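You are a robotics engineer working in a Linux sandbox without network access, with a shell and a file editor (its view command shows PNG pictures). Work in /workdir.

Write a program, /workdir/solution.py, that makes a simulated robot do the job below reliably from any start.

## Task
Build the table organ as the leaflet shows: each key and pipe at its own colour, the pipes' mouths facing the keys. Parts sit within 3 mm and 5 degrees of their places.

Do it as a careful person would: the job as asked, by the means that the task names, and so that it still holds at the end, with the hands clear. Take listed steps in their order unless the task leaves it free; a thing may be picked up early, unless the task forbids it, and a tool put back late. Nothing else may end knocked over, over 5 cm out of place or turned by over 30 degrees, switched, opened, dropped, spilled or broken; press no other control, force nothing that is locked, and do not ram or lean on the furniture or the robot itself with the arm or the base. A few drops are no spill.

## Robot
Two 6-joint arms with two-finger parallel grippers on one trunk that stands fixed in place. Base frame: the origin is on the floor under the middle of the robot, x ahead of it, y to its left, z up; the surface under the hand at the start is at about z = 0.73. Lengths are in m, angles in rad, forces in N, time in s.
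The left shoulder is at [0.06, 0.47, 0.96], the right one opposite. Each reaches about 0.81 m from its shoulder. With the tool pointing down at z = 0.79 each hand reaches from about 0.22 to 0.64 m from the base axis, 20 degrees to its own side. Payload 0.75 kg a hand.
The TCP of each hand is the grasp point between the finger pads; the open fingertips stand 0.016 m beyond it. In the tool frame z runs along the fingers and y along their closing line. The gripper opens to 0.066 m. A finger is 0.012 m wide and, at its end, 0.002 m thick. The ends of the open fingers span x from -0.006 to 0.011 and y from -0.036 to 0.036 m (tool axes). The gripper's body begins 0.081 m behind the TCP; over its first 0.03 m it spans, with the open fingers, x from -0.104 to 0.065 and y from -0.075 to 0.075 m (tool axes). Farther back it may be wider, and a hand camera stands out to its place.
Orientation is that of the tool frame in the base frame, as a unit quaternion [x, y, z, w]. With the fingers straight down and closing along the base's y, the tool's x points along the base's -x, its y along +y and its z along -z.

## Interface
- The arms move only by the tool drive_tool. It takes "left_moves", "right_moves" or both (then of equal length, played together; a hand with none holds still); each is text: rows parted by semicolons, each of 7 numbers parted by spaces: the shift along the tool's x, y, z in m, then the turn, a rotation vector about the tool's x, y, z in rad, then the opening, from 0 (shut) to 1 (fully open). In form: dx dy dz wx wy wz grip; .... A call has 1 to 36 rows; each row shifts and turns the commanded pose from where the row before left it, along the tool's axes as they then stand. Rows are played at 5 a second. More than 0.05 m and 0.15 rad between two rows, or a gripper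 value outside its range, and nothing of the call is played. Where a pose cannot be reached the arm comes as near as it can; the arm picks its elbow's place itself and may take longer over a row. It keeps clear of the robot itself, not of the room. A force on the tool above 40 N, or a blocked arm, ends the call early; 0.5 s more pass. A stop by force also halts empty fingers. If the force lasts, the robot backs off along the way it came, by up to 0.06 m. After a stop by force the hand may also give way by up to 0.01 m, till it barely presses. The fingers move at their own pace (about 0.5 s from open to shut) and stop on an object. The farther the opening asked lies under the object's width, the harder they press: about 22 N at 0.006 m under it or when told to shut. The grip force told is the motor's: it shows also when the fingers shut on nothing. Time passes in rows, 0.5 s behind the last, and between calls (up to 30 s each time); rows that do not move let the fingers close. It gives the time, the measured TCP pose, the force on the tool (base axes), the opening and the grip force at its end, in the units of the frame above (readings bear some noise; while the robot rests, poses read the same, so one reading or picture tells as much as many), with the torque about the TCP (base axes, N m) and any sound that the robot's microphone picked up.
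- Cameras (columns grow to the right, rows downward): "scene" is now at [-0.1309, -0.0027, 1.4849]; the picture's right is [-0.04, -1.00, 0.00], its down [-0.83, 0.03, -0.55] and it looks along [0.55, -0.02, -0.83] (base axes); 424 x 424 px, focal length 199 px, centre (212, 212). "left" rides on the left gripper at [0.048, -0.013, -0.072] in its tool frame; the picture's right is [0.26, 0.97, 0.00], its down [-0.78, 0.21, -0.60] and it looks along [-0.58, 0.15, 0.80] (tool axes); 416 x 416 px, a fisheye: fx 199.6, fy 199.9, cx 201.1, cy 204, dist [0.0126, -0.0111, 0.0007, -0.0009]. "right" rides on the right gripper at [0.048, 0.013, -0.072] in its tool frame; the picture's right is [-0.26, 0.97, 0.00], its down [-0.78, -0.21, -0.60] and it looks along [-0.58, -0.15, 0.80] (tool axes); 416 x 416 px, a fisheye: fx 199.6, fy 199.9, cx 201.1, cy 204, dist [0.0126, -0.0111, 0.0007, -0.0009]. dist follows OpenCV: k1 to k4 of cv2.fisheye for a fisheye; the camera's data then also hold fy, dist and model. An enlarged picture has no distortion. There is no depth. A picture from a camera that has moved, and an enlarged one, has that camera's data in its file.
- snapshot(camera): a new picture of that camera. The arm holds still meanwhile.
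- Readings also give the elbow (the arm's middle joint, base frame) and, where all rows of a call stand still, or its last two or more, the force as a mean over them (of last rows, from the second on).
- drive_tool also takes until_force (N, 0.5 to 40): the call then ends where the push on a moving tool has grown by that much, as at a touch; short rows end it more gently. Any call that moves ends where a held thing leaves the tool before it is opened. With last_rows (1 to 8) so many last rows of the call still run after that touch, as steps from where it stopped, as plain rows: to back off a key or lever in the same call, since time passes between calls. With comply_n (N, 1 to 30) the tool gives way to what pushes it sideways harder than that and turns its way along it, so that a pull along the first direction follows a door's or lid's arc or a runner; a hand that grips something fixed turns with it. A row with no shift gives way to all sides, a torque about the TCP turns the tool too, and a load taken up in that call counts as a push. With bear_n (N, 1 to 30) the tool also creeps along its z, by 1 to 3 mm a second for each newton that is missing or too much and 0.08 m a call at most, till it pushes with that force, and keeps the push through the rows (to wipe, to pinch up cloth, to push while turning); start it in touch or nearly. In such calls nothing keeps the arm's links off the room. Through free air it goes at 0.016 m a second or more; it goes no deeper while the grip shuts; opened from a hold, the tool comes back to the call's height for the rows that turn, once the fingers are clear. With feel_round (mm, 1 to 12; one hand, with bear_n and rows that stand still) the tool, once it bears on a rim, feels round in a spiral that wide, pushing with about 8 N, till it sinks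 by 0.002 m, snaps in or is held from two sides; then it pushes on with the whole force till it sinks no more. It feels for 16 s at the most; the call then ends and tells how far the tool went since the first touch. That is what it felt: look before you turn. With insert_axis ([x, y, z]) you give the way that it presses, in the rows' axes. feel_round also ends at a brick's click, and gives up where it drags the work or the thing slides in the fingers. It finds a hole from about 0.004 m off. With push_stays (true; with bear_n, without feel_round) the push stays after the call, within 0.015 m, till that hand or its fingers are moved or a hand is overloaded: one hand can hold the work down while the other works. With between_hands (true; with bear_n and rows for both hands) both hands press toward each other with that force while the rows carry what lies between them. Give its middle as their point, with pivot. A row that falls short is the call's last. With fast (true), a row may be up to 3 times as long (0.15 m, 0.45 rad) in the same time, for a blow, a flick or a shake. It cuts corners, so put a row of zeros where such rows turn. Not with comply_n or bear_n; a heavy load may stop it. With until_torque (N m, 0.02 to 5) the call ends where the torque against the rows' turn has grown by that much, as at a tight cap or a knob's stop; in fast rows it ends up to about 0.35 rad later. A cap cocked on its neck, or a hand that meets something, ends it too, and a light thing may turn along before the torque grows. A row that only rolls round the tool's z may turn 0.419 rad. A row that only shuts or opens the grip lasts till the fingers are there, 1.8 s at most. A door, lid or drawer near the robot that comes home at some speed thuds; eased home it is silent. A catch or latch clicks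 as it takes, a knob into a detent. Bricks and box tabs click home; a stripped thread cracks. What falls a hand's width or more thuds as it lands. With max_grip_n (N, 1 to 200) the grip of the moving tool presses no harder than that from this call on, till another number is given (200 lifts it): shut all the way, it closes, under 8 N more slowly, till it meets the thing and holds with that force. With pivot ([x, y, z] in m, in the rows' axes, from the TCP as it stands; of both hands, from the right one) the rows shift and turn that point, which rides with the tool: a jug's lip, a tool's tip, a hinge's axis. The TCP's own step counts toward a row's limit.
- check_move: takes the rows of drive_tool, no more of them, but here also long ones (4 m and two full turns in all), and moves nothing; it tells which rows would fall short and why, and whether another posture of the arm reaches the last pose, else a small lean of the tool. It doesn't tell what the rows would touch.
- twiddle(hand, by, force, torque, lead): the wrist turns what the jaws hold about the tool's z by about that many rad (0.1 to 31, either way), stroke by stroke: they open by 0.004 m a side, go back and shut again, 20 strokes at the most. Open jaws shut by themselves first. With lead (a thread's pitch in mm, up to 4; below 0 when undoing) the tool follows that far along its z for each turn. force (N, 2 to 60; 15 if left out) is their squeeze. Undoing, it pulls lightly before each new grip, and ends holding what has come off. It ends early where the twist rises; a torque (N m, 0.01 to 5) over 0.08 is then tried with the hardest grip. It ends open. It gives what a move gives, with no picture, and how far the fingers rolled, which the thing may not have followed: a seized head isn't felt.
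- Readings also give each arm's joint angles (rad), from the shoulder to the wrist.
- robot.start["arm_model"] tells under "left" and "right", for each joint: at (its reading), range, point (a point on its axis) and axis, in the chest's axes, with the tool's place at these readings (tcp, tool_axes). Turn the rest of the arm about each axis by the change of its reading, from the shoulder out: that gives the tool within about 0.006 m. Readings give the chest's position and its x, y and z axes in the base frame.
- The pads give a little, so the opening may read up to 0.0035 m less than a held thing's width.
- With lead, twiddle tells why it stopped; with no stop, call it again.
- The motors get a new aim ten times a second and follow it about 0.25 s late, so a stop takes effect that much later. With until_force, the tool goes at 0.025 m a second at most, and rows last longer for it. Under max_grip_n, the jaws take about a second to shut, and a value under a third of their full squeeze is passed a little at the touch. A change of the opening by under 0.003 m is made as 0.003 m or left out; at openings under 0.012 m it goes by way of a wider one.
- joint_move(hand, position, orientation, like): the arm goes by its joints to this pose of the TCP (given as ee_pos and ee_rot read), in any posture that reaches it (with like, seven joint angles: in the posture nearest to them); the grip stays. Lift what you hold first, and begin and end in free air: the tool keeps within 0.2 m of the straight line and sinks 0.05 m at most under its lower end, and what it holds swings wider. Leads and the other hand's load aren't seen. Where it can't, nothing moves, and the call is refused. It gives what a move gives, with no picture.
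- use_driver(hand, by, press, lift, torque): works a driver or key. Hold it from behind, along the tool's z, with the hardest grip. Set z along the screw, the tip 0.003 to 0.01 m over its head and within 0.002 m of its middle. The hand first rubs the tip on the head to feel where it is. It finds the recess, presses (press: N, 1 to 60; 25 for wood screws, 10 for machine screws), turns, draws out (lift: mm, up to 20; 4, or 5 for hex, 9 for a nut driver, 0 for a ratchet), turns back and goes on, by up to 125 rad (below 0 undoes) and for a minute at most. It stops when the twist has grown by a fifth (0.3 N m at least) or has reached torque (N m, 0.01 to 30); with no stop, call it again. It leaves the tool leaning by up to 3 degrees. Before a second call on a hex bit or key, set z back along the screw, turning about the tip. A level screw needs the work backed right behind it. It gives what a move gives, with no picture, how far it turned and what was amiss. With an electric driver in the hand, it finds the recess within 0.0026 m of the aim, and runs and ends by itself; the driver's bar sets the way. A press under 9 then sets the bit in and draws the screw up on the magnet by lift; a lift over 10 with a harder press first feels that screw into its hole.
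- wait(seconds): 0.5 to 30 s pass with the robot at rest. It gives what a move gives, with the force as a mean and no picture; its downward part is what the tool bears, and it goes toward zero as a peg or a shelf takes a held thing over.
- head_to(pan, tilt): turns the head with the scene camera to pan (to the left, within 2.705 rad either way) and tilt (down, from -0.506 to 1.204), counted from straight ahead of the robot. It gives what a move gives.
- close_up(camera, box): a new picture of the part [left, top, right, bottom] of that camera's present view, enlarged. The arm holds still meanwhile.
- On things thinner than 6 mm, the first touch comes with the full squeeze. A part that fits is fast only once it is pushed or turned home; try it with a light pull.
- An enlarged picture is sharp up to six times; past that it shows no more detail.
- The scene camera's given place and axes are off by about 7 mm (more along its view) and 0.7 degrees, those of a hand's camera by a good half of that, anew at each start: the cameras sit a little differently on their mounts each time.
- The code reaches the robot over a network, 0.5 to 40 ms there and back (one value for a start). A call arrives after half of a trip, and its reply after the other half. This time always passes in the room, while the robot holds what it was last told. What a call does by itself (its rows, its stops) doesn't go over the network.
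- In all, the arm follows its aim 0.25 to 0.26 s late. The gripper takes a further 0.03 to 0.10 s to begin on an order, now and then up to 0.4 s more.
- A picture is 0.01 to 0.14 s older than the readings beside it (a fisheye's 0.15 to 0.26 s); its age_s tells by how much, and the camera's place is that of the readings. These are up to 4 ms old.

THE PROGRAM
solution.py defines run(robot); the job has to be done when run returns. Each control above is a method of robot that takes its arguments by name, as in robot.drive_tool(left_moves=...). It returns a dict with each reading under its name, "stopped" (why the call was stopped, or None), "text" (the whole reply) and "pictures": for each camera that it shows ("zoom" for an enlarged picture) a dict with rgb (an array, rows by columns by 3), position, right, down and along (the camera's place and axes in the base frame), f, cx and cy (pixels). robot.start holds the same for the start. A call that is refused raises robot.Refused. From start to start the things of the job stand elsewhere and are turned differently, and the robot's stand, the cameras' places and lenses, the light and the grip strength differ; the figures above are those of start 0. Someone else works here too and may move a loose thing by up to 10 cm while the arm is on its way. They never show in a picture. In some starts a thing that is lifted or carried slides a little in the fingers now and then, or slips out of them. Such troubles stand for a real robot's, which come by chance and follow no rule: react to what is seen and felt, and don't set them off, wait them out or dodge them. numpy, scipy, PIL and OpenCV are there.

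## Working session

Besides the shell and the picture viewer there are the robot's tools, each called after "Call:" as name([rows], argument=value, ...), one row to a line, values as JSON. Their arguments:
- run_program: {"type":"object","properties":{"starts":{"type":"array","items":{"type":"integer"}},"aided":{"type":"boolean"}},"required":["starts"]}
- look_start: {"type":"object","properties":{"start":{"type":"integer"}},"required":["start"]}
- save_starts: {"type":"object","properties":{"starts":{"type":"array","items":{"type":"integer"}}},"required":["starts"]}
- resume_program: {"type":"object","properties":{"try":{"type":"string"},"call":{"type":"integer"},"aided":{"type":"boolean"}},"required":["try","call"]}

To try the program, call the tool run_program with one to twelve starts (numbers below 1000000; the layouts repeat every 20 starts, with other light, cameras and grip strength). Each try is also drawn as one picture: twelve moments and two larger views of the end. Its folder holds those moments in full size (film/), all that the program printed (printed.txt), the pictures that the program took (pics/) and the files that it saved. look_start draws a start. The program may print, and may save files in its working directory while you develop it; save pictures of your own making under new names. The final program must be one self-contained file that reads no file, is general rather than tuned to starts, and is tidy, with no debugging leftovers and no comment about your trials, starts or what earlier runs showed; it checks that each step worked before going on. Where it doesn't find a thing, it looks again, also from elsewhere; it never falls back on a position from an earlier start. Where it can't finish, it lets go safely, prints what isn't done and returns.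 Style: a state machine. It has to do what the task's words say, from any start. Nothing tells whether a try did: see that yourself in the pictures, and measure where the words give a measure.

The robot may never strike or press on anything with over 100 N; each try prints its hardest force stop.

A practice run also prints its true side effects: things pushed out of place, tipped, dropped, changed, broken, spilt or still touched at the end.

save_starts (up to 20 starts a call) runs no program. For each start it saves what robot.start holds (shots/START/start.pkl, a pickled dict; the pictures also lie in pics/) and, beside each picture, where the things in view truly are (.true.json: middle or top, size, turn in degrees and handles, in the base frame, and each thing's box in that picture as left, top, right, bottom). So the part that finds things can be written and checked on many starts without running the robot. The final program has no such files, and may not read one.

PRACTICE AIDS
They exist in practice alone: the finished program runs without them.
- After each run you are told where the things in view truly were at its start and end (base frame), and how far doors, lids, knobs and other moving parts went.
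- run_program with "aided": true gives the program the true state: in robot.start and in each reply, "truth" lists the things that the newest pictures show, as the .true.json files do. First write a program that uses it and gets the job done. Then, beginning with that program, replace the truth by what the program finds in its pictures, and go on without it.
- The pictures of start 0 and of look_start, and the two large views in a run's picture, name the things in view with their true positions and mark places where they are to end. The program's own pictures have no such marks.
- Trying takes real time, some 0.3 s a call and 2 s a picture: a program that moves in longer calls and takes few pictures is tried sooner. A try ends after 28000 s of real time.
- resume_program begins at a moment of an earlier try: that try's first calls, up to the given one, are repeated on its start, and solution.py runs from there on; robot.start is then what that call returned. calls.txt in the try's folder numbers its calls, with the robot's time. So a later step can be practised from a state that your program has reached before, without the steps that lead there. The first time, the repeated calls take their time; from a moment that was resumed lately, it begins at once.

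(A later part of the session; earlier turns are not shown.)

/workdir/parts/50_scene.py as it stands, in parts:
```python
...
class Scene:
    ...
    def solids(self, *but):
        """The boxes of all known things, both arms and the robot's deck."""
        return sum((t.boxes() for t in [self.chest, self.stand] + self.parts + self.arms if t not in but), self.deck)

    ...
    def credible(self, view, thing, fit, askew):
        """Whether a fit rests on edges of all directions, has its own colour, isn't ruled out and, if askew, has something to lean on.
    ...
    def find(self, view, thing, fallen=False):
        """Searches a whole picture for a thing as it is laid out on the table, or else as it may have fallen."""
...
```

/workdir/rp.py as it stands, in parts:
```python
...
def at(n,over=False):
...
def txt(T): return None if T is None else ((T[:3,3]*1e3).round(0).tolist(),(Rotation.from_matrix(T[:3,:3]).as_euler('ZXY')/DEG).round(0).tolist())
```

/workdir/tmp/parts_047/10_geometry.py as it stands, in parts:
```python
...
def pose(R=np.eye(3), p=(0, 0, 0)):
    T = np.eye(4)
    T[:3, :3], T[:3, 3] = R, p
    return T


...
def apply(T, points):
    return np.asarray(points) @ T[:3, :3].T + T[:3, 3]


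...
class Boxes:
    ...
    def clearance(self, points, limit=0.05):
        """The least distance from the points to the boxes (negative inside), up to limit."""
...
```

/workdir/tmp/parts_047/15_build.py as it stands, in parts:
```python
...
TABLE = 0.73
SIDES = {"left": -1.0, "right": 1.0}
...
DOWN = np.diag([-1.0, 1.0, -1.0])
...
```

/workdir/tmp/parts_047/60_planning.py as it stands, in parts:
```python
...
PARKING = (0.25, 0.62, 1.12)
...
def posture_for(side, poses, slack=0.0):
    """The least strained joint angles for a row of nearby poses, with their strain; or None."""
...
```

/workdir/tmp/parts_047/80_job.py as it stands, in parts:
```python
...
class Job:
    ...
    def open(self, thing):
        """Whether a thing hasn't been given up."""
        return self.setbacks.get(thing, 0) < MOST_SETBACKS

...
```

```bash
cd /workdir && cat parts/25_things.py; grep -n "^def \|^class \|    def " parts/30_vision.py parts/70_skills.py
```

```text
SURE = 0.3
LEANS = (-12, 12, -24, 24)


class Grasp:
    """A tool pose in a part's frame, the part's width between the fingers, and how awkward the hold is.

    A grasp that leans off the part's faces holds it askew, somewhere between itself and the grasp square.
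    """

    def __init__(self, T, width, cost=0.0):
        self.T, self.width, self.cost, self.square = T, width, cost, self
        self.body = apply(T, -0.1 * Z)

    @property
    def leans(self):
        return self.square is not self


def grasps_on(spots, axis, width, approach, tilts, leans=()):
    """Grasps that close along an axis, or lean off it, with the fingertips as deep as the spots (mm, with a cost)."""
    found = []
    for (spot, cost), tilt, closing in product(spots, tilts, (axis, -axis)):
        for lean in (0, *leans):
            turn = Rotation.from_rotvec(np.cross(axis, approach) * lean * DEG) * Rotation.from_rotvec(axis * tilt * DEG)
            y, z = turn.apply([closing, approach])
            R = np.column_stack([np.cross(y, z), y, z])
            corner = 5.2 * abs(np.sin(tilt * DEG)) + 0.3 * width * abs(np.sin(lean * DEG))
            T = pose(R, (spot - corner * approach) * MM - R @ FINGERTIP)
            found.append(Grasp(T, width * MM, cost + (tilt / 70) ** 2 + abs(lean) / 8))
            if lean:
                found[-1].square = found[-2].square
    return found


class Rest:
    """A way to rest, and the patch of paint (at mark, in mm) by which the thing is then found."""

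    def __init__(self, R, height, paint, mark, axis=None, length=0):
        self.T, self.paint, self.mark = pose(R, Z * height * MM), paint, np.array(mark) * MM
        self.axis, self.length = axis, length * MM


class Front:
    """The face that tells a part from its look-alike turns: points on it (mm) have a paint where other faces are plain."""

    def __init__(self, points, normal, paint, plain):
        self.points, self.normal, self.paint, self.plain = np.array(list(points)) * MM, normal, PAINT[paint], PAINT[plain]

    def facing(self, T, cover):
        """How squarely a camera sees each point, with the part at T in its frame."""
        rays = apply(T, self.points)
        return -rays @ T[:3, :3] @ self.normal / np.linalg.norm(rays, axis=1) * ~cover.hide(rays)

    def shown(self, view, T, cover, paints):
        """How much a picture shows of each of some paints at the points, from 0 to 1."""
        rays = apply(T, self.points)
        uv, gloom = view.project(rays), np.interp(np.linalg.norm(rays, axis=1), *HAND_SHADOW)
        tones, seen = view.sample(view.tones, uv[None])[0], (self.facing(T, cover) > 0.25) * view.covers(uv)
        return np.array([np.mean(likeness(tones, paint, view.ceiling, gloom=gloom) * seen) for paint in paints])

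    def support(self, view, T, cover):
        """From 1 where a picture shows the paint at all the points, to -1 where it shows them plain."""
        painted, plain = self.shown(view, T, cover, (self.paint, self.plain))
        return painted - plain if abs(painted - plain) > SURE / 2 else 0.0

    def mistakable(self, view, T, cover):
        """Whether a picture may as well show the colour of another note at the points."""
        notes = self.shown(view, T, cover, range(len(COLOURS)))
        return self.paint < len(notes) and np.delete(notes, self.paint).max() > max(0.05, notes[self.paint] / 2)


class Thing:
    """Something on the table. T is its pose in the base frame, or None while that isn't known.

    rests are the ways in which it is laid out, falls those in which it may land. Once it has been lost
    from sight after being handled, it may lie in any of its look-alike turns, the twins, and support
    tells how much speaks for each. not_at are the poses at which it seemed to be, but couldn't be taken.
    """

    def __init__(self, name, shape, rests, falls=()):
        self.name, self.shape, self.rests, self.falls = name, shape, rests, list(falls)
        self.surface = shape.boxes.surface(0.015)
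        self.long = np.ptp(self.surface[:, 0]) > 0.3
        self.T, self.handled, self.twins, self.support, self.not_at = None, False, [np.eye(4)], np.ones(1), []

    @property
    def unsure(self):
        return len(self.twins) > 1 and self.support[0] < SURE

    def likely_poses(self):
        return [self.T @ turn for turn, support in zip(self.twins, self.support) if support >= self.support[0]]

    def width_support(self, line, width):
        """-1 for each twin that isn't that wide along a line, if there is one that is."""
        wrong = np.array([abs(2 * np.abs(line @ turn[:3, :3]) @ self.shape.boxes.half[0] - width) > 0.003 for turn in self.twins])
        return -1.0 * (wrong & ~wrong.all())

    def boxes(self):
        return Boxes() if self.T is None else self.shape.boxes.moved(self.T)

    def extent(self, T):
        points = apply(T, self.surface)
        return np.array([points.min(0), points.max(0)])


class Part(Thing):
    """A thing with a home (in the chest's frame), which its feet enter straight down over depth.

    seat is its pose on the chest once it is built in. spare grasps serve when it has fallen over.
    core is a point midway between each pair of faces that the fingers may grip.
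    """

    def __init__(self, kind, name, shape, rests, falls, home, depth, feet, grasps, spare, core, front, turns=()):
        super().__init__(name, shape, rests, falls)
        self.core, self.front = np.array(core) * MM, front
        self.twins += [pose(R, self.core - R @ self.core) for R in turns]
        self.kind, self.depth, self.feet, self.grasps, self.spare = kind, depth * MM, np.array(feet) * MM, grasps, spare
        self.square = [g for g in grasps if not g.leans]
        self.homes = [flat(*np.array(home) * MM, yaw) for yaw in ((0, np.pi) if kind == "bridge" else (0,))]
        self.seat, self.step = None, 0

    def home_near(self, D):
        return min(self.homes, key=lambda home: apart(home, D)[1])

    def locks(self, other):
        """Whether this part, once seated, keeps the hands from lifting another out."""
        return self.name == "key rail" and other.kind == "key" or self.kind == "pipe" and other.kind == "bridge"

    def squared(self, T):
        """The tool pose T on this part as the flat pads make it: square to two faces, with the part in their middle."""
        line, tip = max((X, Y, Z, -X, -Y, -Z), key=lambda axis: axis @ T[:3, 1]), apply(T, FINGERTIP)
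        R = Rotation.align_vectors([line], [T[:3, 1]])[0].as_matrix() @ T[:3, :3]
        return pose(R, tip + line * (line @ (self.core - tip)) - R @ FINGERTIP)


def make_chest():
    return Thing("chest", chest_shape(), [Rest(np.eye(3), CHEST_HEIGHT, "teak", (0, 0, -8), X, 360)])


def wall_grasps():
    """Grasps of the chest by the wall between a slot and the end beside it."""
    spots = [((side * (SLOT_X + 11.7), y, -7), 0) for side in (-1, 1) for y in (RAIL_Y, RACK_Y)]
    return grasps_on(spots, X, 10.6, -Z, (0, -15, 15, -30, 30))


def make_stand():
    return Thing("pipe stand", stand_shape(), [Rest(np.eye(3), 0, "oak", (0, 0, 30), X, 230)])


def camera_height(grasp):
    return apply(grasp.T, CAMERA_MOUNTS["left"][:3, 3] * (1, 0, 1))[2]


def make_key(i):
    """From a grasp that holds the hand's camera low, little but the key's end is seen."""
    colour, tilts, along = COLOURS[i], (0, -12, 12, -24, 24, -34, 34, -44, 44), (-32, -14, 10, 32)
    grasps = grasps_on([((0, y, 4.5), abs(y) / 200) for y in along], X, 20, -Z, tilts, LEANS)
    for end in (-1, 1):
        grasps += grasps_on([((0, 32 * end, 4.5), 0.2)], X, 20, -Z, (-54 * end, -64 * end))
    for grasp in grasps:
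        grasp.cost += max(0, 2 - camera_height(grasp) / 0.03) ** 2
    grasps = [grasp for grasp in grasps if camera_height(grasp.square) > 0.028]
    spare = grasps_on([((0, y, 11), 0) for y in along], X, 20, Z, tilts[:7], LEANS)
    for side in (-1, 1):
        spare += grasps_on([((-5 * side, y, 7), 0) for y in (-28, 10, 32)], Z, 15, -side * X, tilts[:7], LEANS)
    rests = [Rest(np.eye(3), 0, colour, (0, y, 11), Y, length) for y, length in ((17, 55), (8, 80))]
    falls = [Rest(Ry(side * 90 * DEG), 10, colour, (-6 * side, 0, 7), Y, 88) for side in (-1, 1)]
    falls.append(Rest(Ry(np.pi), 15.5, colour, (0, 0, 3), Y, 88))
    front = Front(product((-5, 0, 5), range(-38, -15, 5), [16]), Z, "ivory", colour)
    turns = [Ry(roll * DEG) @ Rz(end * DEG) for roll in (0, 180, -90, 90) for end in (0, 180)]
    return Part("key", colour + " key", key_shape(colour), rests, falls, (NOTE_X[i], KEY_Y, 0), 12,
                [(0, 2, 0), (0, 32, 0)], grasps, spare, (0, 0, 7.3), front, turns[1:])


def make_bridge(name, paint, legs, height, y, **finish):
    tilts, along = (0, -15, 15, -30, 30, -42, 42, -52, 52), (0, -36, 36, -72, 72)
    grasps = grasps_on([((x, 0, legs - 4), (x / 80) ** 2) for x in along], Y, 32, -Z, tilts, LEANS)
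    spare = grasps_on([((x, 0, height - 2.5), (x / 80) ** 2) for x in along], Y, 32, Z, tilts[:5], LEANS)
    for side in (-1, 1):
        spots = [((x, -4 * side, (legs + height) / 2), (x / 80) ** 2) for x in along]
        spare += grasps_on(spots, Z, height - legs, -side * Y, tilts[:5], LEANS)
    rests = [Rest(np.eye(3), 0, paint, (0, 0, height - 2), X, 328)]
    falls = [Rest(Rx(side * 90 * DEG), 16, paint, (0, 6 * side, height - 4), X, 328) for side in (-1, 1)]
    falls.append(Rest(Rx(np.pi), height, paint, (0, 0, legs + 2), X, 304))
    front = Front(product(range(-144, 145, 36), [0], [height]), Z, paint, paint)
    return Part("bridge", name, bridge_shape(paint, legs, height, **finish), rests, falls, (0, y, -10), 10,
                [-SLOT_X * X, SLOT_X * X], grasps, spare, (0, 0, (legs + height) / 2), front)


def make_pipe(i):
    colour, width, height = COLOURS[i], PIPE_WIDTHS[i], PIPE_HEIGHTS[i]
    tilts = (0, -20, 20, -35, 35, -50, 50, -65, 65, -80, 80)
    spots = [((0, 0, height - d), d / 200) for d in (20, 40, 62)]
    grasps = grasps_on(spots, X, width, -Z, tilts) + grasps_on(spots, Y, width, -Z, tilts)
    for side in (-1, 1):
        shallow = [((0, -4.5 * side, height - d), 0.3) for d in (20, 40)]
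        grasps += grasps_on(shallow, X, width, -Z, side * np.array([50, 65, 80]))
    spare = []
    for axis, approach in ((X, Y), (X, -Y), (Y, X), (Y, -X)):
        spots = [(z * Z + (width / 2 - 6) * approach, 0) for z in (75, height / 2 + 23, height - 20)]
        spare += grasps_on(spots, axis, width, approach, tilts[:5], LEANS)
    rests = [Rest(np.eye(3), 6, colour, (0, -width / 2, height - 11), None, width)]
    falls = [Rest(Rx(90 * DEG) @ Rz(k * 90 * DEG), width / 2, "pine", (0, 0, height / 2 + 23), Z, height - 46) for k in range(4)]
    front = Front(product((-4, 0, 4), [-width / 2], (53, 59, height - 13, height - 9)), -Y, colour, "pine")
    return Part("pipe", colour + " pipe", pipe_shape(colour, width, height), rests, falls, (NOTE_X[i], RACK_Y, -10), 40,
                [(0, 0, 0), (0, 0, 30)], grasps, spare, (0, 0, 0), front, [Rz(k * 90 * DEG) for k in (1, 2, 3)])


def make_parts():
    """All parts, in the leaflet's order and numbered by its steps."""
    rail = make_bridge("key rail", "black", 27, 37, RAIL_Y, rounding=0.45)
    rack = make_bridge("pipe rack", "pine", 32, 40, RACK_Y, hole=15.8)
    keys, pipes = [make_key(i) for i in range(8)], [make_pipe(i) for i in range(8)]
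    steps = keys[:4], keys[4:], [rail], [rack], pipes[:4], pipes[4:]
    for number, step in enumerate(steps):
        for part in step:
            part.step = number
    return sum(steps, [])
parts/30_vision.py:8:def tone(rgb):
parts/30_vision.py:19:def uncut(tones, paint, ceiling):
parts/30_vision.py:27:def likeness(tones, paint, ceiling, palest=0.6, gloom=0.0):
parts/30_vision.py:38:def paint_table(ceiling):
parts/30_vision.py:46:def colour_between(pixels, low, high):
parts/30_vision.py:53:def white_of(rgb, black):
parts/30_vision.py:63:class View:
parts/30_vision.py:66:    def __init__(self, picture, white):
parts/30_vision.py:79:    def project(self, c):
parts/30_vision.py:88:    def on_level(self, uv, z):
parts/30_vision.py:97:    def clear_of(self, boxes, mask):
parts/30_vision.py:109:    def blobs(self, paint, ignore, gap):
parts/30_vision.py:117:    def shows(self, paint, point, radius):
parts/30_vision.py:123:    def covers(self, uv, border=4):
parts/30_vision.py:133:    def sample(self, layer, uv):
parts/30_vision.py:139:class Outline:
parts/30_vision.py:145:    def __init__(self, view, shape, T, cover, spacing=3.0):
parts/30_vision.py:172:    def agreement(self, inner, outer):
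parts/30_vision.py:184:class Fit:
parts/30_vision.py:191:    def __init__(self, T, info, prior, stiffness, found, seen, least_share=0.0):
parts/30_vision.py:198:def rough_score(view, shape, T, cover):
parts/30_vision.py:208:def search(view, shape, T, cov, cover, rng):
parts/30_vision.py:229:def edge_offsets(view, line, reach):
parts/30_vision.py:248:def edge_jacobian(view, line, T):
parts/30_vision.py:256:def refine(view, shape, T, prior, cov, cover, reaches=(4.0, 2.5, 1.5, 1.2)):
parts/30_vision.py:282:def locate(view, shape, T, cov, cover, tries=2):
parts/30_vision.py:293:def slid(view, shape, fit, cov, cover):
parts/70_skills.py:19:def in_place(part, D):
parts/70_skills.py:27:def leaning(part, D):
parts/70_skills.py:33:class Worker:
parts/70_skills.py:36:    def __init__(self, robot):
parts/70_skills.py:42:    def shun(self):
parts/70_skills.py:48:    def travel(self, arm, goal):
parts/70_skills.py:51:    def park(self, arm):
parts/70_skills.py:56:    def calibrate(self):
parts/70_skills.py:80:    def look_at(self, target, tilt, distance, swings=(0, -45, 45, -90, 90)):
parts/70_skills.py:90:    def look_around(self):
parts/70_skills.py:101:    def close_on(self, hold, part, cov, least=0.5):
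parts/70_skills.py:105:        def sighted_goal():
parts/70_skills.py:134:    def take(self, hold, part, cov, least=0.5):
parts/70_skills.py:139:    def check_hold(self, arm, view=None):
parts/70_skills.py:157:    def reach_for(self, hold):
parts/70_skills.py:163:    def pick(self, hold, part):
parts/70_skills.py:176:    def check_ends(self, arm):
parts/70_skills.py:185:    def let_go(self, hold):
parts/70_skills.py:191:    def pull_chest(self, start, end):
parts/70_skills.py:200:    def hand_over(self, giving, taking):
parts/70_skills.py:213:    def sight_over_chest(self, arm):
parts/70_skills.py:232:    def place(self, hold):
parts/70_skills.py:237:        def tool_for(D, height):
parts/70_skills.py:270:    def straighten(self, hold, pipe):
parts/70_skills.py:285:    def set_down(self, arm, keep_clear):
parts/70_skills.py:299:    def let_down(self, arm):
parts/70_skills.py:308:    def withdraw(self, arm):
parts/70_skills.py:318:    def near_view(self, part):
parts/70_skills.py:328:    def examine(self, part):
parts/70_skills.py:335:    def find_on_chest(self, view, part):
parts/70_skills.py:350:    def confirm(self, part, clarity, D):
```

```bash
cd /workdir && cat parts/70_skills.py
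```

```text
# ---------------------------------------------------------------- skills

CALIBRATION_VIEWS = 4
ALIGNED = {"key": 0.8 * MM, "bridge": 0.6 * MM, "pipe": 0.9 * MM}
MOST_STEPS = 10
LAST_STAND_OFF = 0.016
ON_GRASP = 1.6 * MM
EMPTY_GRIP = 0.006
PAD_GIVE = 0.001
CAUGHT = {"key": 0.004, "bridge": 0.004, "pipe": 0.009}
NEARLY_IN = {"key": 0.0, "bridge": np.inf, "pipe": 0.016}
SEATED = {"key": spread((0.6, 0.6, 0.3), (0.2, 0.3, 1.2)), "bridge": spread((0.5, 0.5, 0.3), (0.2, 0.05, 0.15)),
          "pipe": spread(0.4, (0.7, 0.7, 4))}
STUCK = {"key": spread((3, 3, 6), (8, 3, 6)), "bridge": spread((3, 3, 6), (0.2, 1.5, 1)), "pipe": spread((2, 2, 12), (2, 2, 15))}
MOST_OFF, MOST_TURNED = 2 * MM, 3 * DEG
CLEAR_VIEW = 60


def in_place(part, D):
    """Whether a part at D in the chest's frame is in its place. D is None for a part that wasn't seen."""
    if D is None:
        return False
    home, points = part.home_near(D), np.vstack([part.feet, part.surface.mean(0)])
    return np.linalg.norm(apply(D, points) - apply(home, points), axis=1).max() < MOST_OFF and apart(home, D)[1] < MOST_TURNED


def leaning(part, D):
    """Whether a part at D in the chest's frame is a pipe that stands in its holes, if not quite as it should."""
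    distance, angle = apart(part.homes[0], D)
    return part.kind == "pipe" and distance < CAUGHT["pipe"] and angle < 8 * DEG


class Worker:
    """What the robot can do, each step checked by its cameras and readings."""

    def __init__(self, robot):
        self.robot = robot
        self.scene = Scene(robot)
        self.planner = Planner(self.scene)
        self.trying = None

    def shun(self):
        """Makes the grasp that was being tried less attractive, so that in time another one is chosen."""
        if self.trying:
            self.trying.cost += 2.5
        self.trying = None

    def travel(self, arm, goal):
        arm.follow(self.planner.route(arm, goal))

    def park(self, arm):
        goal = posture_for(arm.side, [pose(DOWN, np.array(PARKING) * (1, -SIDES[arm.side], 1))])[1][0]
        if np.abs(arm.q - goal).max() > 0.15:
            self.travel(arm, goal)

    def calibrate(self):
        """Finds the hand cameras' mounts, the joints' offsets and the head camera's error from views of the chest."""
        scene, chest, sights = self.scene, self.scene.chest, []
        _, before = scene.sight_chest()
        for arm in scene.arms:
            pictures = [self.robot.start["pictures"][arm.side]]
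            for q in self.planner.calibration_postures(arm):
                if sum(sight[0] is arm for sight in sights) == CALIBRATION_VIEWS:
                    break
                self.travel(arm, q)
                view = scene.hand_view(arm)
                view.cov = spread(9, 2.8)
                pictures.append(view.picture)
                fit = scene.measure(view, chest, ON_TABLE, least=0.65)
                if fit:
                    sights.append((arm, arm.read, inv(view.T) @ fit.T, fit.cov))
                    scene.fit_offsets(sights)
            scene.fit_mount(arm, pictures)
            self.park(arm)
        view, fit = scene.sight_chest()
        if apart(before.T, fit.T)[0] > 0.004 or any(sum(s[0] is arm for s in sights) < 2 for arm in scene.arms):
            raise Trouble("the chest has moved or wasn't seen well enough")
        scene.fit_offsets(sights, (view.read, inv(view.T) @ fit.T, fit.cov))

    def look_at(self, target, tilt, distance, swings=(0, -45, 45, -90, 90)):
        """A picture of a point from a hand's camera, or None if neither gets there."""
        for swing, arm in product(swings, self.scene.by_distance(target)):
            q = self.planner.viewpoint(arm, target, tilt, distance, swing=swing)
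            if q is not None:
                self.park(self.scene.other(arm))
                self.travel(arm, q)
                return self.scene.hand_view(arm)
        return None

    def look_around(self):
        """Searches with the hands' cameras for what the head's hasn't found: the stand from several sides, then the table."""
        scene = self.scene
        looks = [(np.array([x, y, TABLE]), 15, 0.25) for y in (-0.4, -0.13, 0.13, 0.4) for x in (0.33, 0.56)]
        if scene.stand.T is not None and any(p.T is None and p.kind == "pipe" for p in scene.parts):
            looks = [(apply(scene.stand.T, 0.12 * Z), 30, 0.22, [swing]) for swing in (0, -50, 50)] + looks
        for look in looks:
            view = scene.missing() and self.look_at(*look)
            if view:
                scene.search(view)

    def close_on(self, hold, part, cov, least=0.5):
        """From the stand-off, steers the fingers round a thing by sight and grips it. Gives the tool's pose on it."""
        arm, scene, grasp = hold.arm, self.scene, hold.grasp.T

        def sighted_goal():
            nonlocal grasp
            view = scene.hand_view(arm)
            grasp = inv(scene.identify(view, part, cov)) @ grasp
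            fit = scene.measure(view, part, cov, least=least)
            if not fit:
                raise Gone(f"the {part.name} isn't where it was")
            scene.put(part, fit.T)
            if np.abs((inv(arm.T) @ part.T @ grasp)[:2, 3]).max() > 0.03 or apart(arm.T, part.T @ grasp)[1] > 15 * DEG:
                raise Trouble(f"the {part.name} has moved")
            return part.T @ grasp

        goal, part.handled = sighted_goal(), True
        way = arm.way_between(backed(goal, LAST_STAND_OFF), goal)
        for distance, tolerance in ((LAST_STAND_OFF, (5 * MM, max(hold.gap / 2 - 2 * MM, ON_GRASP), np.inf)), (0.0, ON_GRASP)):
            for _ in range(3):
                arm.approach(backed(goal, distance), goal[:3, 2], way)
                goal = sighted_goal()
                if (np.abs(apply(inv(arm.T) @ backed(goal, distance), FINGERTIP) - FINGERTIP) < tolerance).all():
                    break
        tool = arm.T
        arm.grip(0)
        if part.unsure:
            scene.reconsider(part, part.width_support(grasp[:3, 1], arm.width + PAD_GIVE))
        if not -4 * MM < arm.width - hold.grasp.width < 3.5 * MM:
            arm.grip(hold.grasp.width + hold.gap)
            raise Trouble(f"the fingers missed the {part.name}")
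        return inv(part.T) @ tool

    def take(self, hold, part, cov, least=0.5):
        hold.arm.grasp = self.close_on(hold, part, cov, least)
        hold.arm.part, hold.arm.planned = part, hold.grasp
        part.not_at.clear()

    def check_hold(self, arm, view=None):
        """Measures how the part sits in the hand."""
        scene, part, view = self.scene, arm.part, view or self.scene.hand_view(arm)
        if arm.width < EMPTY_GRIP:
            raise Trouble(f"the {part.name} has left the hand")
        arm.grasp = between(arm.grasp, part.squared(arm.grasp), 0.5 if arm.planned.leans else 1)
        part.T, best = arm.T @ inv(arm.grasp), None
        scene.identify(view, part, carried(IN_HAND, inv(arm.grasp)), in_hand=True)
        for cov in (IN_HAND, SLIPPED):
            fit = scene.measure(view, part, carried(cov, inv(arm.grasp)), least=0.36, in_hand=True, fewest=12)
            best = fit if fit and (not best or fit.score > 1.15 * best.score) else best
            if best and best.share > 0.85:
                break
        if not best:
            raise Trouble(f"the {part.name} isn't in the hand as it should be")
        part.T, arm.grasp = best.T, inv(best.T) @ arm.T
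        return best

    def reach_for(self, hold):
        arm, self.trying = hold.arm, hold.grasp
        self.park(self.scene.other(arm))
        self.travel(arm, hold.qs[1])
        arm.grip(hold.grasp.width + hold.gap)

    def pick(self, hold, part):
        arm = hold.arm
        self.reach_for(hold)
        try:
            self.take(hold, part, upright(ON_TABLE, part.T))
        except Gone:
            self.scene.rule_out(self.scene.hand_view(arm), part)
            raise
        arm.glide(raised(arm.T, lift_for(part)), pace=0.007)
        if part.long:
            self.check_ends(arm)
        self.check_hold(arm)

    def check_ends(self, arm):
        """Where along its length a long part is held. Only the head's camera sees both its ends."""
        part = arm.part
        view = self.scene.head_view(apply(part.T, 1.6 * part.feet))
        fit = self.scene.measure(view, part, HAND_ERROR)
        along = (inv(part.T) @ fit.T)[0, 3] if fit else 0
        if abs(along) > 0.012:
            arm.grasp = shift(-along) @ arm.grasp

    def let_go(self, hold):
        arm = hold.arm
        arm.part = None
        arm.grip(arm.width + hold.gap)
        arm.glide(backed(arm.T, hold.stand_off), pace=0.01)

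    def pull_chest(self, start, end):
        """Slides the chest over the table."""
        arm, chest = start.arm, self.scene.chest
        self.reach_for(start)
        grasp = self.close_on(start, chest, ON_TABLE)
        arm.glide(end.T @ inv(start.T) @ arm.T, pace=0.004)
        self.scene.put(chest, levelled(arm.T @ inv(grasp), TABLE + CHEST_HEIGHT * MM))
        self.let_go(end)

    def hand_over(self, giving, taking):
        giver, taker, part, self.trying = giving.arm, taking.arm, giving.arm.part, taking.grasp
        self.travel(giver, giving.qs[0])
        self.check_hold(giver)
        if apart(part.T, giving.T)[1] > 45 * DEG:
            raise Trouble(f"the {part.name} is held the wrong way round")
        taker.grip(taking.grasp.width + taking.gap)
        self.travel(taker, taker.solve(backed(part.T @ taking.grasp.T, taking.stand_off), taking.qs[1]))
        self.take(taking, part, spread(3, 2))
        self.let_go(giving)
        self.check_hold(taker)
        self.park(giver)

    def sight_over_chest(self, arm):
        """The held part's pose in the chest's frame, from the hand's camera and the head's."""
        scene, part, chest = self.scene, arm.part, self.scene.chest
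        above, far = scene.sight_chest(apply(part.T, part.surface))
        scene.put(chest, levelled(far.T, TABLE + CHEST_HEIGHT * MM))
        scene.identify(above, part, HAND_ERROR)
        view = scene.hand_view(arm)
        held, near = self.check_hold(arm, view), scene.measure(view, chest, JUST_SEEN)
        D = inv(near.T if near else chest.T) @ held.T
        cov = held.cov + FIT_FLOOR + (carried(near.cov, D) if near else carried(HAND_ERROR, inv(view.T) @ held.T))
        unseen = np.linalg.inv(held.info + np.linalg.inv(carried(SLIPPED, inv(arm.grasp))))
        second = scene.measure(above, part, 2 * cov + unseen + spread(0.7, 0.2), far.T @ D, in_hand=True)
        if second and second.surprise < 30:
            info = widened(second.info, carried(far.cov, D) + FIT_FLOOR)
            xi = np.linalg.solve(np.linalg.inv(cov) + info, info @ to_twist(inv(far.T @ D) @ second.T))
            D, part.T = D @ from_twist(xi), part.T @ from_twist(held.cov @ np.linalg.solve(cov, xi))
            arm.grasp = inv(part.T) @ arm.T
        return D

    def place(self, hold):
        """Lines the held part up over its place, sets it in and lets go."""
        arm, part, chest, self.trying = hold.arm, hold.arm.part, self.scene.chest, hold.arm.planned
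        home = inv(chest.T) @ hold.T

        def tool_for(D, height):
            return part.T @ inv(D) @ raised(home, height) @ arm.grasp

        self.park(self.scene.other(arm))
        self.travel(arm, hold.qs[2])
        way = arm.way_between(raised(hold.T @ arm.grasp, part.depth + 0.005), hold.T @ arm.grasp)
        for step in range(MOST_STEPS):
            D = self.sight_over_chest(arm)
            if apart(home, D)[1] > 25 * DEG:
                raise Trouble(f"the {part.name} is held the wrong way round")
            miss = apply(D, part.feet) - apply(home, part.feet)
            aligned = np.abs(miss[:, :2]).max() < ALIGNED[part.kind] * (1 + step / MOST_STEPS)
            if step and aligned and miss[:, 2].max() < part.depth + 0.008:
                break
            arm.approach(tool_for(D, part.depth + (0.005 if step else 0.009)), -Z, way)
        else:
            raise Trouble(f"the {part.name} can't be lined up")
        arm.glide(tool_for(D, -0.002), pace=0.003, way=way)
        for tries_left in (2, 1, 0):
            D = self.sight_over_chest(arm)
            height = (apply(D, part.feet) - apply(home, part.feet))[:, 2].max()
            if height < CAUGHT[part.kind]:
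                break
            if not tries_left or height > NEARLY_IN[part.kind]:
                raise Trouble(f"the {part.name} doesn't go in")
            if part.kind == "bridge":
                arm.feel_in()
            else:
                for goal in (tool_for(D, height + 0.001), tool_for(D, -0.002)):
                    arm.glide(goal, pace=0.003)
        self.let_go(hold)
        part.T = chest.T @ D

    def straighten(self, hold, pipe):
        """Grips a pipe that leans in its holes, sets it upright and lets go."""
        arm = hold.arm
        self.reach_for(hold)
        self.take(hold, pipe, ON_TABLE, least=0.33)
        for moves_left in range(3, -1, -1):
            D = self.sight_over_chest(arm)
            if not leaning(pipe, D):
                raise Trouble(f"the {pipe.name} has to be set in anew")
            if not moves_left or in_place(pipe, D) and tilt_of(D) < 0.5 * DEG:
                break
            arm.glide(pipe.T @ inv(D) @ raised(pipe.homes[0], -0.001) @ arm.grasp, pace=0.002)
        self.let_go(hold)
        pipe.T = self.scene.chest.T @ D

    def set_down(self, arm, keep_clear):
        """Puts the held part on a free spot of the table."""
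        part = arm.part
        self.park(self.scene.other(arm))
        hold = self.planner.resting_place(arm, keep_clear)
        if not hold:
            self.let_down(arm)
            raise Trouble(f"there is no free spot for the {part.name}")
        self.travel(arm, hold.qs[2])
        arm.step(hold.qs[2], -Z)
        arm.glide(raised(hold.T, -0.002) @ arm.grasp, pace=0.005)
        self.let_go(hold)
        part.T = hold.T

    def let_down(self, arm):
        """Lowers the held part onto whatever is under it and lets go."""
        obstacles, points, drop = self.scene.obstacles(arm, arm.part), arm.points(), 0.0
        while obstacles.clearance(apply(raised(arm.T, -drop), points)) > 0.003 and arm.nearby(raised(arm.T, -drop - 0.003), arm.q):
            drop += 0.003
        arm.glide(raised(arm.T, -drop), pace=0.005)
        arm.part = None
        self.withdraw(arm)

    def withdraw(self, arm):
        """Takes a hand clear of whatever it is near: straight up with a load, else straight back."""
        if self.scene.obstacles(arm, arm.part).clearance(apply(arm.T, arm.points())) > 0.025:
            return
        if not arm.part:
            arm.grip(max(arm.opening, arm.width + RELEASE_GAPS[-1]))
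        goals = [raised(arm.T, share * (arm.part.depth + 0.035)) if arm.part else backed(arm.T, share * 0.04) for share in (1, 0.6, 0.3)]
        for goal in [goal for goal in goals if arm.nearby(goal, arm.q)][:1]:
            arm.glide(goal, pace=0.005)

    def near_view(self, part):
        """A picture of a part's front from a hand's camera."""
        for arm in self.scene.arms:
            self.park(arm)
        lookout = self.planner.lookout(part)
        if not lookout:
            raise Trouble(f"no hand's camera gets to the {part.name}")
        self.travel(*lookout)
        return self.scene.hand_view(lookout[0])

    def examine(self, part):
        """Looks at an unsure part from near by, for as long as that leaves fewer ways in which it may lie."""
        ways = np.inf
        while part.unsure and len(part.likely_poses()) < ways:
            ways = len(part.likely_poses())
            self.scene.identify(self.near_view(part), part, upright(ON_TABLE, part.T))

    def find_on_chest(self, view, part):
        """How clearly a view shows a part in its place or stuck near it, and its pose in the chest's frame or None."""
        scene = self.scene
        base = scene.measure(view, scene.chest, ON_TABLE)
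        if not base:
            return 0, None
        scene.identify(view, part, ON_TABLE)
        home = part.home_near(inv(scene.chest.T) @ part.T)
        if apart(scene.chest.T @ home, part.T)[1] > 45 * DEG:
            return np.inf, inv(scene.chest.T) @ part.T
        seated, stuck = (scene.measure(view, part, cov[part.kind] + carried(base.cov, home), base.T @ home, 0.6, in_hand=True)
                         for cov in (SEATED, STUCK))
        fit = seated if seated and (not stuck or stuck.score < 1.25 * seated.score) else stuck
        return (fit.score, inv(base.T) @ fit.T) if fit else (0, None)

    def confirm(self, part, clarity, D):
        """A part's pose on the chest as the head's camera found it or, where that leaves doubt, as a clearer view does."""
        if part.unsure or clarity < CLEAR_VIEW and not in_place(part, D):
            clarity, D = max((clarity, D), self.find_on_chest(self.near_view(part), part), key=lambda sighting: sighting[0])
        return D
```

```bash
cd /workdir && sed -n 180,310p parts/30_vision.py; cat t77.py; cat rp.py
```

```text
                          1 - 0.7 * likeness(outer, self.inner, self.ceiling))
        return np.sqrt(likeness(inner, self.inner, self.ceiling, gloom=self.gloom) * beyond) * right_way * size / (size + 0.02)


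class Fit:
    """A shape's pose in a camera's frame, with the information and support that the picture gives.

    share is the part of the outline that was found, least_share that of the edges which tell of its worst direction.
    score ranks fits of much the same pose, merit those of poses that show unlike outlines.
    """

    def __init__(self, T, info, prior, stiffness, found, seen, least_share=0.0):
        self.T, self.info, self.cov, self.found = T, info, np.linalg.inv(info + stiffness), found
        away = to_twist(inv(prior) @ T)
        self.share, self.surprise = found / max(seen, 1), away @ stiffness @ away
        self.score, self.merit, self.least_share = found * self.share, found ** 0.25 * self.share, least_share


def rough_score(view, shape, T, cover):
    """How much of a shape's outline at T has the right paint just inside it and another outside."""
    line = Outline(view, shape, T, cover, spacing=4.0)
    if len(line.points) < 8:
        return 0.0
    limit = np.array(view.labels.shape[::-1]) - 1
    inner, outer = (view.labels[tuple(np.clip(line.uv + s * line.normal, 0, limit).round().astype(int).T[::-1])] for s in (-3, 5))
    return np.mean((inner == line.inner) * np.where((outer != line.inner) | (line.outer == line.inner), 1.0, 0.4))


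def search(view, shape, T, cov, cover, rng):
    """The pose within the spread cov around T whose edges agree best with the picture's colours."""
    root = np.linalg.cholesky(cov + 1e-14 * np.eye(6))
    best, scale = np.zeros((1, 6)), 1.25
    for count, reach in ((1500, 4.0), (500, 3.0), (400, 2.5), (300, 2.0), (200, 2.0)):
        line = Outline(view, shape, T @ from_twist(root @ best[0]), cover, spacing=6.0)
        if len(line.points) < 8:
            break
        trials = best[rng.integers(len(best), size=count)] + scale * rng.standard_normal((count, 6))
        trials[:len(best)] = best
        xi = trials @ root.T
        turns = T[:3, :3] @ Rotation.from_rotvec(xi[:, 3:]).as_matrix()
        uv = view.project(line.points @ turns.transpose(0, 2, 1) + apply(T, xi[:, :3])[:, None])
        inner, outer = (view.sample(view.tones, uv + s * reach * line.normal) for s in (-1, 1))
        useful = line.inner != line.outer
        score = (line.agreement(inner, outer) * view.covers(uv, 0)) @ useful / max(useful.sum(), 1)
        best = trials[np.argsort(0.002 * (trials ** 2).sum(1) - score)[:12]]
        scale *= 0.42
    return T @ from_twist(root @ best[0])


def edge_offsets(view, line, reach):
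    """For each outline point: how far along its normal the picture's edge is, how sure that is, and whether shade or glare veils it."""
    steps = np.arange(-np.ceil(reach) - 2.5, np.ceil(reach) + 2.51, 0.5)
    uv = line.uv + steps[:, None, None] * line.normal
    side = line.normal[:, ::-1] * [1, -1]
    profile = sum(view.sample(view.image, uv + s * side) for s in (-1, 0, 1)) / 3
    tones = tone(profile)
    slope = np.linalg.norm(profile[6:-2] - profile[2:-6], axis=-1)
    before, here, after = slope[:-2], slope[1:-1], slope[2:]
    peak = (here >= before) & (here > after) & (here > 0.02)
    offset = steps[5:-5, None] + 0.25 * (before - after) / np.minimum(before - 2 * here + after, -1e-9)
    quality = line.agreement(tones[1:-9], tones[9:-1]) * peak
    pick = (quality * np.exp(-np.minimum(offset / reach, 9) ** 2)).argmax(0)
    n, middle = np.arange(len(pick)), len(steps) // 2
    shaded = (likeness(tones[middle - 4], BLACK, view.ceiling) > 0.4) & (line.inner != BLACK)
    glaring = (profile[middle - 4:middle + 5] > view.ceiling).all((0, 2)) & (1.25 * PAINT_COLOUR[line.inner] > view.ceiling).all(1)
    return offset[pick, n], quality[pick, n], shaded | glaring


def edge_jacobian(view, line, T):
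    """How far each outline point moves along its normal for a small twist of the shape."""
    c = apply(T, line.points)
    uv = view.project(c)
    pull = np.stack([((view.project(c + 1e-6 * a) - uv) * line.normal).sum(1) for a in T[:3, :3].T], 1) / 1e-6
    return np.hstack([pull, np.cross(line.points, pull)])


def refine(view, shape, T, prior, cov, cover, reaches=(4.0, 2.5, 1.5, 1.2)):
    """Draws a shape's outline onto the picture's edges, held to the pose prior by the spread cov."""
    stiffness = np.linalg.inv(cov + 1e-14 * np.eye(6))
    fit = Fit(T, np.zeros((6, 6)), prior, stiffness, 0, 0)
    for reach in reaches:
        line = Outline(view, shape, T, cover)
        if len(line.points) < 8:
            break
        offset, quality, veiled = edge_offsets(view, line, reach)
        J = edge_jacobian(view, line, T)
        weight = np.clip(2 * quality - 0.2, 0, 1) * np.where(line.grazing, 0.2, 1) * line.weight
        offset = np.where(weight > 0, offset, 0)
        away, xi = to_twist(inv(prior) @ T), np.zeros(6)
        for width in np.geomspace(reach, max(0.3 * reach, 0.45), 5):
            w = weight / (1 + ((offset - J @ xi) / width) ** 2) ** 2
            info = J.T @ (J * w[:, None])
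            xi = np.linalg.solve(info + stiffness, J.T @ (w * offset) - stiffness @ away)
        T = T @ from_twist(xi)
        counts = (line.inner != line.outer) & ~veiled
        agree = (quality > 0.2) & (np.abs(offset - J @ xi) < 1 / min(1, *view.ceiling))
        shown, due = (stiffness + J.T @ (J * (line.weight * which)[:, None]) for which in (agree & counts, counts))
        least_share = np.linalg.eigvals(np.linalg.solve(due, shown)).real.min()
        fit = Fit(T, info, prior, stiffness, int((agree & counts).sum()), int(counts.sum()), least_share)
    return fit


def locate(view, shape, T, cov, cover, tries=2):
    """Finds a shape that is expected at T (camera frame) within the spread cov."""
    fits = [refine(view, shape, T, T, cov, cover)]
    rng = np.random.default_rng(0)
    for _ in range(tries):
        if max(f.share for f in fits) > 0.88:
            break
        fits.append(refine(view, shape, search(view, shape, T, cov, cover, rng), T, cov, cover))
    return max(fits, key=lambda f: f.score * np.exp(-f.surprise / 80))


def slid(view, shape, fit, cov, cover):
    """A long, even shape still fits fairly well after it has been moved along itself. Tries it all along that line."""
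    T = max((fit.T @ shift(x) for x in np.arange(-0.12, 0.121, 0.003)), key=lambda T: rough_score(view, shape, T, cover))
    other = refine(view, shape, T, T, cov, cover)
    return other if other.share > fit.share + 0.05 and other.found > fit.found else fit
import sys; NAME=sys.argv[2]; N=int(sys.argv[3])
exec(open('rp.py').read())
w,v=at(N,True); sc=w.scene
for a in sc.arms: a.read=posture_for(a.side,[pose(DOWN,np.array(PARKING)*(1,-SIDES[a.side],1))])[1][0]-a.offset
p={t.name:t for t in sc.parts}[NAME]; p.T=p.seat=None; p.handled=True
t=time.time(); f=sc.find(v,p,True); t=time.time()-t
if f: sc.discover(v,p,f)
m=re.search(r'found %d %s (.*?\] \[.*?\] \S+)'%(N,NAME),TXT)
print(ARG[1],NAME,txt(p.T),f and '%.2f/%d'%(f.share,f.found),'%.0fs'%t,'was',m and m[1])
# replay: exec after setting sys.argv[1]=RUN.START ; at(n) -> worker, view
import sys,re; ARG=sys.argv[:]
exec(open('show.py').read().rsplit("if __name__",1)[0])
class FR: pass
TXT=open(run+'/full.txt').read()
def at(n,over=False):
    R=FR(); R.start=pickle.load(open('shots/%d/start.pkl'%(int(ARG[1].split('.')[1])%20),'rb')); w=Worker(R); sc=w.scene; sc.white=L['fits'][0]['white']; sc.calibrated=True; sc.clutter=Boxes()
    line=re.search(r'calibrated \[\d+\] (.*)',TXT)[1]; v=np.array(re.findall(r'-?\d+\.?\d*',line),float)*1e-3
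    for k,a in enumerate(sc.arms):
        a.offset=v[6*k:6*k+6]; a.mount=CAMERA_MOUNTS[a.side]@from_twist(v[12+6*k:18+6*k])
        M=[m for m in L['moves'] if m[0]==a.side and m[5]<=n]; a.read=M[-1][3]
    sc.head_error=from_twist(v[24:30]); P={t.name:t for t in sc.loose()}
    for f in L['fits']:
        if f['pic']<=n and f['ok']: P[f['name']].T=f['cam']@f['T']
    for p in sc.parts:
        if p.T is not None and in_place(p,inv(sc.chest.T)@p.T): p.seat=inv(sc.chest.T)@p.T
    sc.head=viewof(_pc[0])
    if over or 1:
        m=int(re.findall(r"survey \[(\d+)\]",TXT)[1]); tiles=[loadpic(picfile(m-2+k)) for k in range(3)]; sc.mark_deck(sc.from_head({**tiles[0],"rgb":np.hstack([t["rgb"] for t in tiles])}))
    if over:
        tiles=[loadpic(picfile(n-2+k)) for k in range(3)]; return w,sc.from_head({**tiles[0],'rgb':np.hstack([t['rgb'] for t in tiles])})
    view=viewof(n)
    if view.from_afar: return w,sc.from_head(view.picture)
    a=sc.arms['right' in picfile(n)]; view.T,view.cov=a.T@a.mount,HAND_ERROR
    return w,view
def txt(T): return None if T is None else ((T[:3,3]*1e3).round(0).tolist(),(Rotation.from_matrix(T[:3,:3]).as_euler('ZXY')/DEG).round(0).tolist())
```

```bash
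cd /workdir && cat > t78.py <<'E'
import sys; NAME=sys.argv[2]; N=int(sys.argv[3])
exec(open('rp.py').read())
w,v=at(N,len(sys.argv)<5); sc=w.scene
if len(sys.argv)<5:
  for a in sc.arms: a.read=posture_for(a.side,[pose(DOWN,np.array(PARKING)*(1,-SIDES[a.side],1))])[1][0]-a.offset
p={t.name:t for t in sc.parts}[NAME]; p.T=p.seat=None; p.handled=True
m0=sc.measure
def m(view,thing,cov,T=None,**k):
    f=m0(view,thing,cov,T,**k)
    if f:
        pts=apply(f.T,p.surface)
        print('from',txt(T),'->',txt(f.T),'mid',(pts.mean(0)*1e3).round(),'sh %.2f n %d merit %.2f'%(f.share,f.found,f.merit),'low %.0f'%((pts[:,2].min()-TABLE)*1e3),'clr %.1f'%(1e3*sc.solids(p,*sc.arms).clearance(pts)),sc.credible(view,p,f,True))
    return f
sc.measure=m
f=sc.find(v,p,True); print(txt(f.T))
E
python t78.py 48.300 "orange key" 148; echo; python t78.py 48.300 "orange key" 158 1
```

```text
from ([520.0, -262.0, 740.0], [40.0, 0.0, 90.0]) -> ([523.0, -265.0, 741.0], [37.0, -1.0, 89.0]) mid [ 537. -267.  741.] sh 0.90 n 36 merit 2.20 low 0 clr -3.0 True
from ([530.0, -253.0, 740.0], [-140.0, 0.0, 90.0]) -> ([535.0, -257.0, 741.0], [-143.0, 1.0, 91.0]) mid [ 521. -255.  740.] sh 0.67 n 36 merit 1.63 low -0 clr -3.3 True
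from ([520.0, -262.0, 740.0], [-140.0, 0.0, -90.0]) -> ([523.0, -266.0, 740.0], [-142.0, 1.0, -89.0]) mid [ 525. -252.  740.] sh 0.89 n 34 merit 2.16 low -0 clr -3.2 True
from ([530.0, -253.0, 740.0], [40.0, 0.0, -90.0]) -> ([535.0, -257.0, 741.0], [37.0, -1.0, -90.0]) mid [ 533. -271.  741.] sh 0.69 n 35 merit 1.67 low 0 clr -3.1 True
from ([511.0, -259.0, 750.0], [40.0, 0.0, 90.0]) -> ([514.0, -262.0, 751.0], [38.0, 0.0, 88.0]) mid [ 528. -263.  751.] sh 0.90 n 36 merit 2.20 low 11 clr -2.4 True
from ([511.0, -259.0, 750.0], [-140.0, 0.0, -90.0]) -> ([515.0, -262.0, 750.0], [-142.0, -0.0, -88.0]) mid [ 516. -248.  751.] sh 0.88 n 35 merit 2.13 low 10 clr -3.1 True
from ([522.0, -250.0, 750.0], [-140.0, 0.0, 90.0]) -> ([525.0, -253.0, 752.0], [-142.0, -1.0, 92.0]) mid [ 511. -251.  751.] sh 0.67 n 39 merit 1.68 low 11 clr -2.3 True
from ([519.0, -256.0, 756.0], [40.0, 0.0, 180.0]) -> ([520.0, -264.0, 761.0], [41.0, 8.0, 173.0]) mid [ 526. -270.  750.] sh 0.86 n 37 merit 2.12 low 8 clr 4.0 True
from ([485.0, -249.0, 780.0], [40.0, 0.0, 90.0]) -> ([488.0, -251.0, 781.0], [39.0, 3.0, 87.0]) mid [ 502. -252.  781.] sh 0.80 n 37 merit 1.98 low 39 clr 8.1 True
from ([485.0, -249.0, 780.0], [-140.0, 0.0, -90.0]) -> ([488.0, -251.0, 780.0], [-141.0, -3.0, -86.0]) mid [ 490. -237.  782.] sh 0.73 n 33 merit 1.76 low 38 clr 6.0 False
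from ([493.0, -245.0, 786.0], [-140.0, 0.0, 180.0]) -> ([493.0, -250.0, 788.0], [-141.0, -2.0, -178.0]) mid [ 487. -242.  778.] sh 0.51 n 24 merit 1.13 low 42 clr 9.2 False
from ([496.0, -240.0, 780.0], [-140.0, 0.0, 90.0]) -> ([499.0, -243.0, 782.0], [-140.0, -5.0, 93.0]) mid [ 485. -242.  782.] sh 0.59 n 35 merit 1.44 low 37 clr 9.2 True
from ([461.0, -239.0, 808.0], [-140.0, 0.0, -90.0]) -> ([463.0, -241.0, 809.0], [-140.0, -5.0, -82.0]) mid [ 464. -227.  811.] sh 0.70 n 32 merit 1.65 low 65 clr 9.3 False
from ([472.0, -230.0, 808.0], [-140.0, 0.0, 90.0]) -> ([475.0, -233.0, 810.0], [-138.0, -8.0, 95.0]) mid [ 461. -232.  811.] sh 0.64 n 36 merit 1.57 low 63 clr 11.4 False
from ([461.0, -239.0, 808.0], [40.0, 0.0, 90.0]) -> ([464.0, -242.0, 810.0], [42.0, 8.0, 85.0]) mid [ 478. -243.  809.] sh 0.86 n 37 merit 2.12 low 64 clr 12.2 False
from ([469.0, -236.0, 814.0], [40.0, 0.0, 180.0]) -> ([469.0, -245.0, 820.0], [43.0, 14.0, 173.0]) mid [ 475. -250.  808.] sh 0.82 n 23 merit 1.80 low 62 clr 22.9 False
from ([443.0, -232.0, 828.0], [-140.0, 0.0, -90.0]) -> ([445.0, -231.0, 827.0], [-143.0, -0.0, -80.0]) mid [ 446. -217.  829.] sh 0.71 n 34 merit 1.71 low 87 clr 21.8 False
from ([443.0, -232.0, 828.0], [40.0, 0.0, 90.0]) -> ([446.0, -235.0, 830.0], [43.0, 11.0, 80.0]) mid [ 460. -236.  829.] sh 0.86 n 38 merit 2.14 low 82 clr 32.5 False
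from ([452.0, -229.0, 833.0], [-140.0, 0.0, 180.0]) -> ([456.0, -229.0, 837.0], [-140.0, -7.0, 178.0]) mid [ 448. -221.  829.] sh 0.50 n 25 merit 1.12 low 88 clr 28.7 False
([523.0, -265.0, 741.0], [37.0, -1.0, 89.0])

from ([509.0, -263.0, 740.0], [37.0, 0.0, 90.0]) -> ([513.0, -267.0, 744.0], [37.0, -1.0, 91.0]) mid [ 527. -269.  744.] sh 0.77 n 33 merit 1.84 low 3 clr -4.0 True
from ([509.0, -263.0, 740.0], [-143.0, 0.0, -90.0]) -> ([513.0, -269.0, 741.0], [-143.0, 0.0, -90.0]) mid [ 515. -255.  741.] sh 0.73 n 32 merit 1.73 low 1 clr -2.8 False
from ([520.0, -255.0, 740.0], [-143.0, 0.0, 90.0]) -> ([525.0, -260.0, 741.0], [-144.0, 1.0, 90.0]) mid [ 511. -258.  740.] sh 0.97 n 32 merit 2.31 low -0 clr -3.8 True
from ([520.0, -255.0, 740.0], [37.0, 0.0, -90.0]) -> ([525.0, -259.0, 742.0], [39.0, -0.0, -92.0]) mid [ 524. -273.  742.] sh 0.82 n 31 merit 1.92 low 2 clr -2.7 True
from ([508.0, -259.0, 750.0], [37.0, 0.0, 90.0]) -> ([512.0, -265.0, 747.0], [37.0, -0.0, 91.0]) mid [ 526. -266.  747.] sh 0.83 n 53 merit 2.23 low 7 clr -6.8 True
from ([508.0, -259.0, 750.0], [-143.0, 0.0, -90.0]) -> ([511.0, -266.0, 745.0], [-141.0, 4.0, -98.0]) mid [ 512. -252.  743.] sh 0.67 n 36 merit 1.63 low -0 clr -4.3 False
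from ([520.0, -251.0, 750.0], [37.0, 0.0, -90.0]) -> ([523.0, -254.0, 749.0], [39.0, -0.0, -91.0]) mid [ 522. -268.  749.] sh 0.67 n 43 merit 1.72 low 9 clr -4.8 True
from ([520.0, -251.0, 750.0], [-143.0, 0.0, 90.0]) -> ([523.0, -256.0, 743.0], [-142.0, 10.0, 91.0]) mid [ 509. -255.  741.] sh 0.70 n 43 merit 1.81 low -5 clr -4.8 False
from ([525.0, -247.0, 780.0], [-143.0, 0.0, 90.0]) -> ([524.0, -249.0, 761.0], [-147.0, -10.0, 91.0]) mid [ 510. -247.  763.] sh 0.69 n 51 merit 1.84 low 14 clr 5.3 False
from ([515.0, -235.0, 780.0], [-143.0, 0.0, 90.0]) -> ([517.0, -233.0, 778.0], [-145.0, 1.0, 89.0]) mid [ 503. -231.  778.] sh 0.58 n 28 merit 1.34 low 38 clr -2.8 False
([525.0, -260.0, 741.0], [-144.0, 1.0, 90.0])
```

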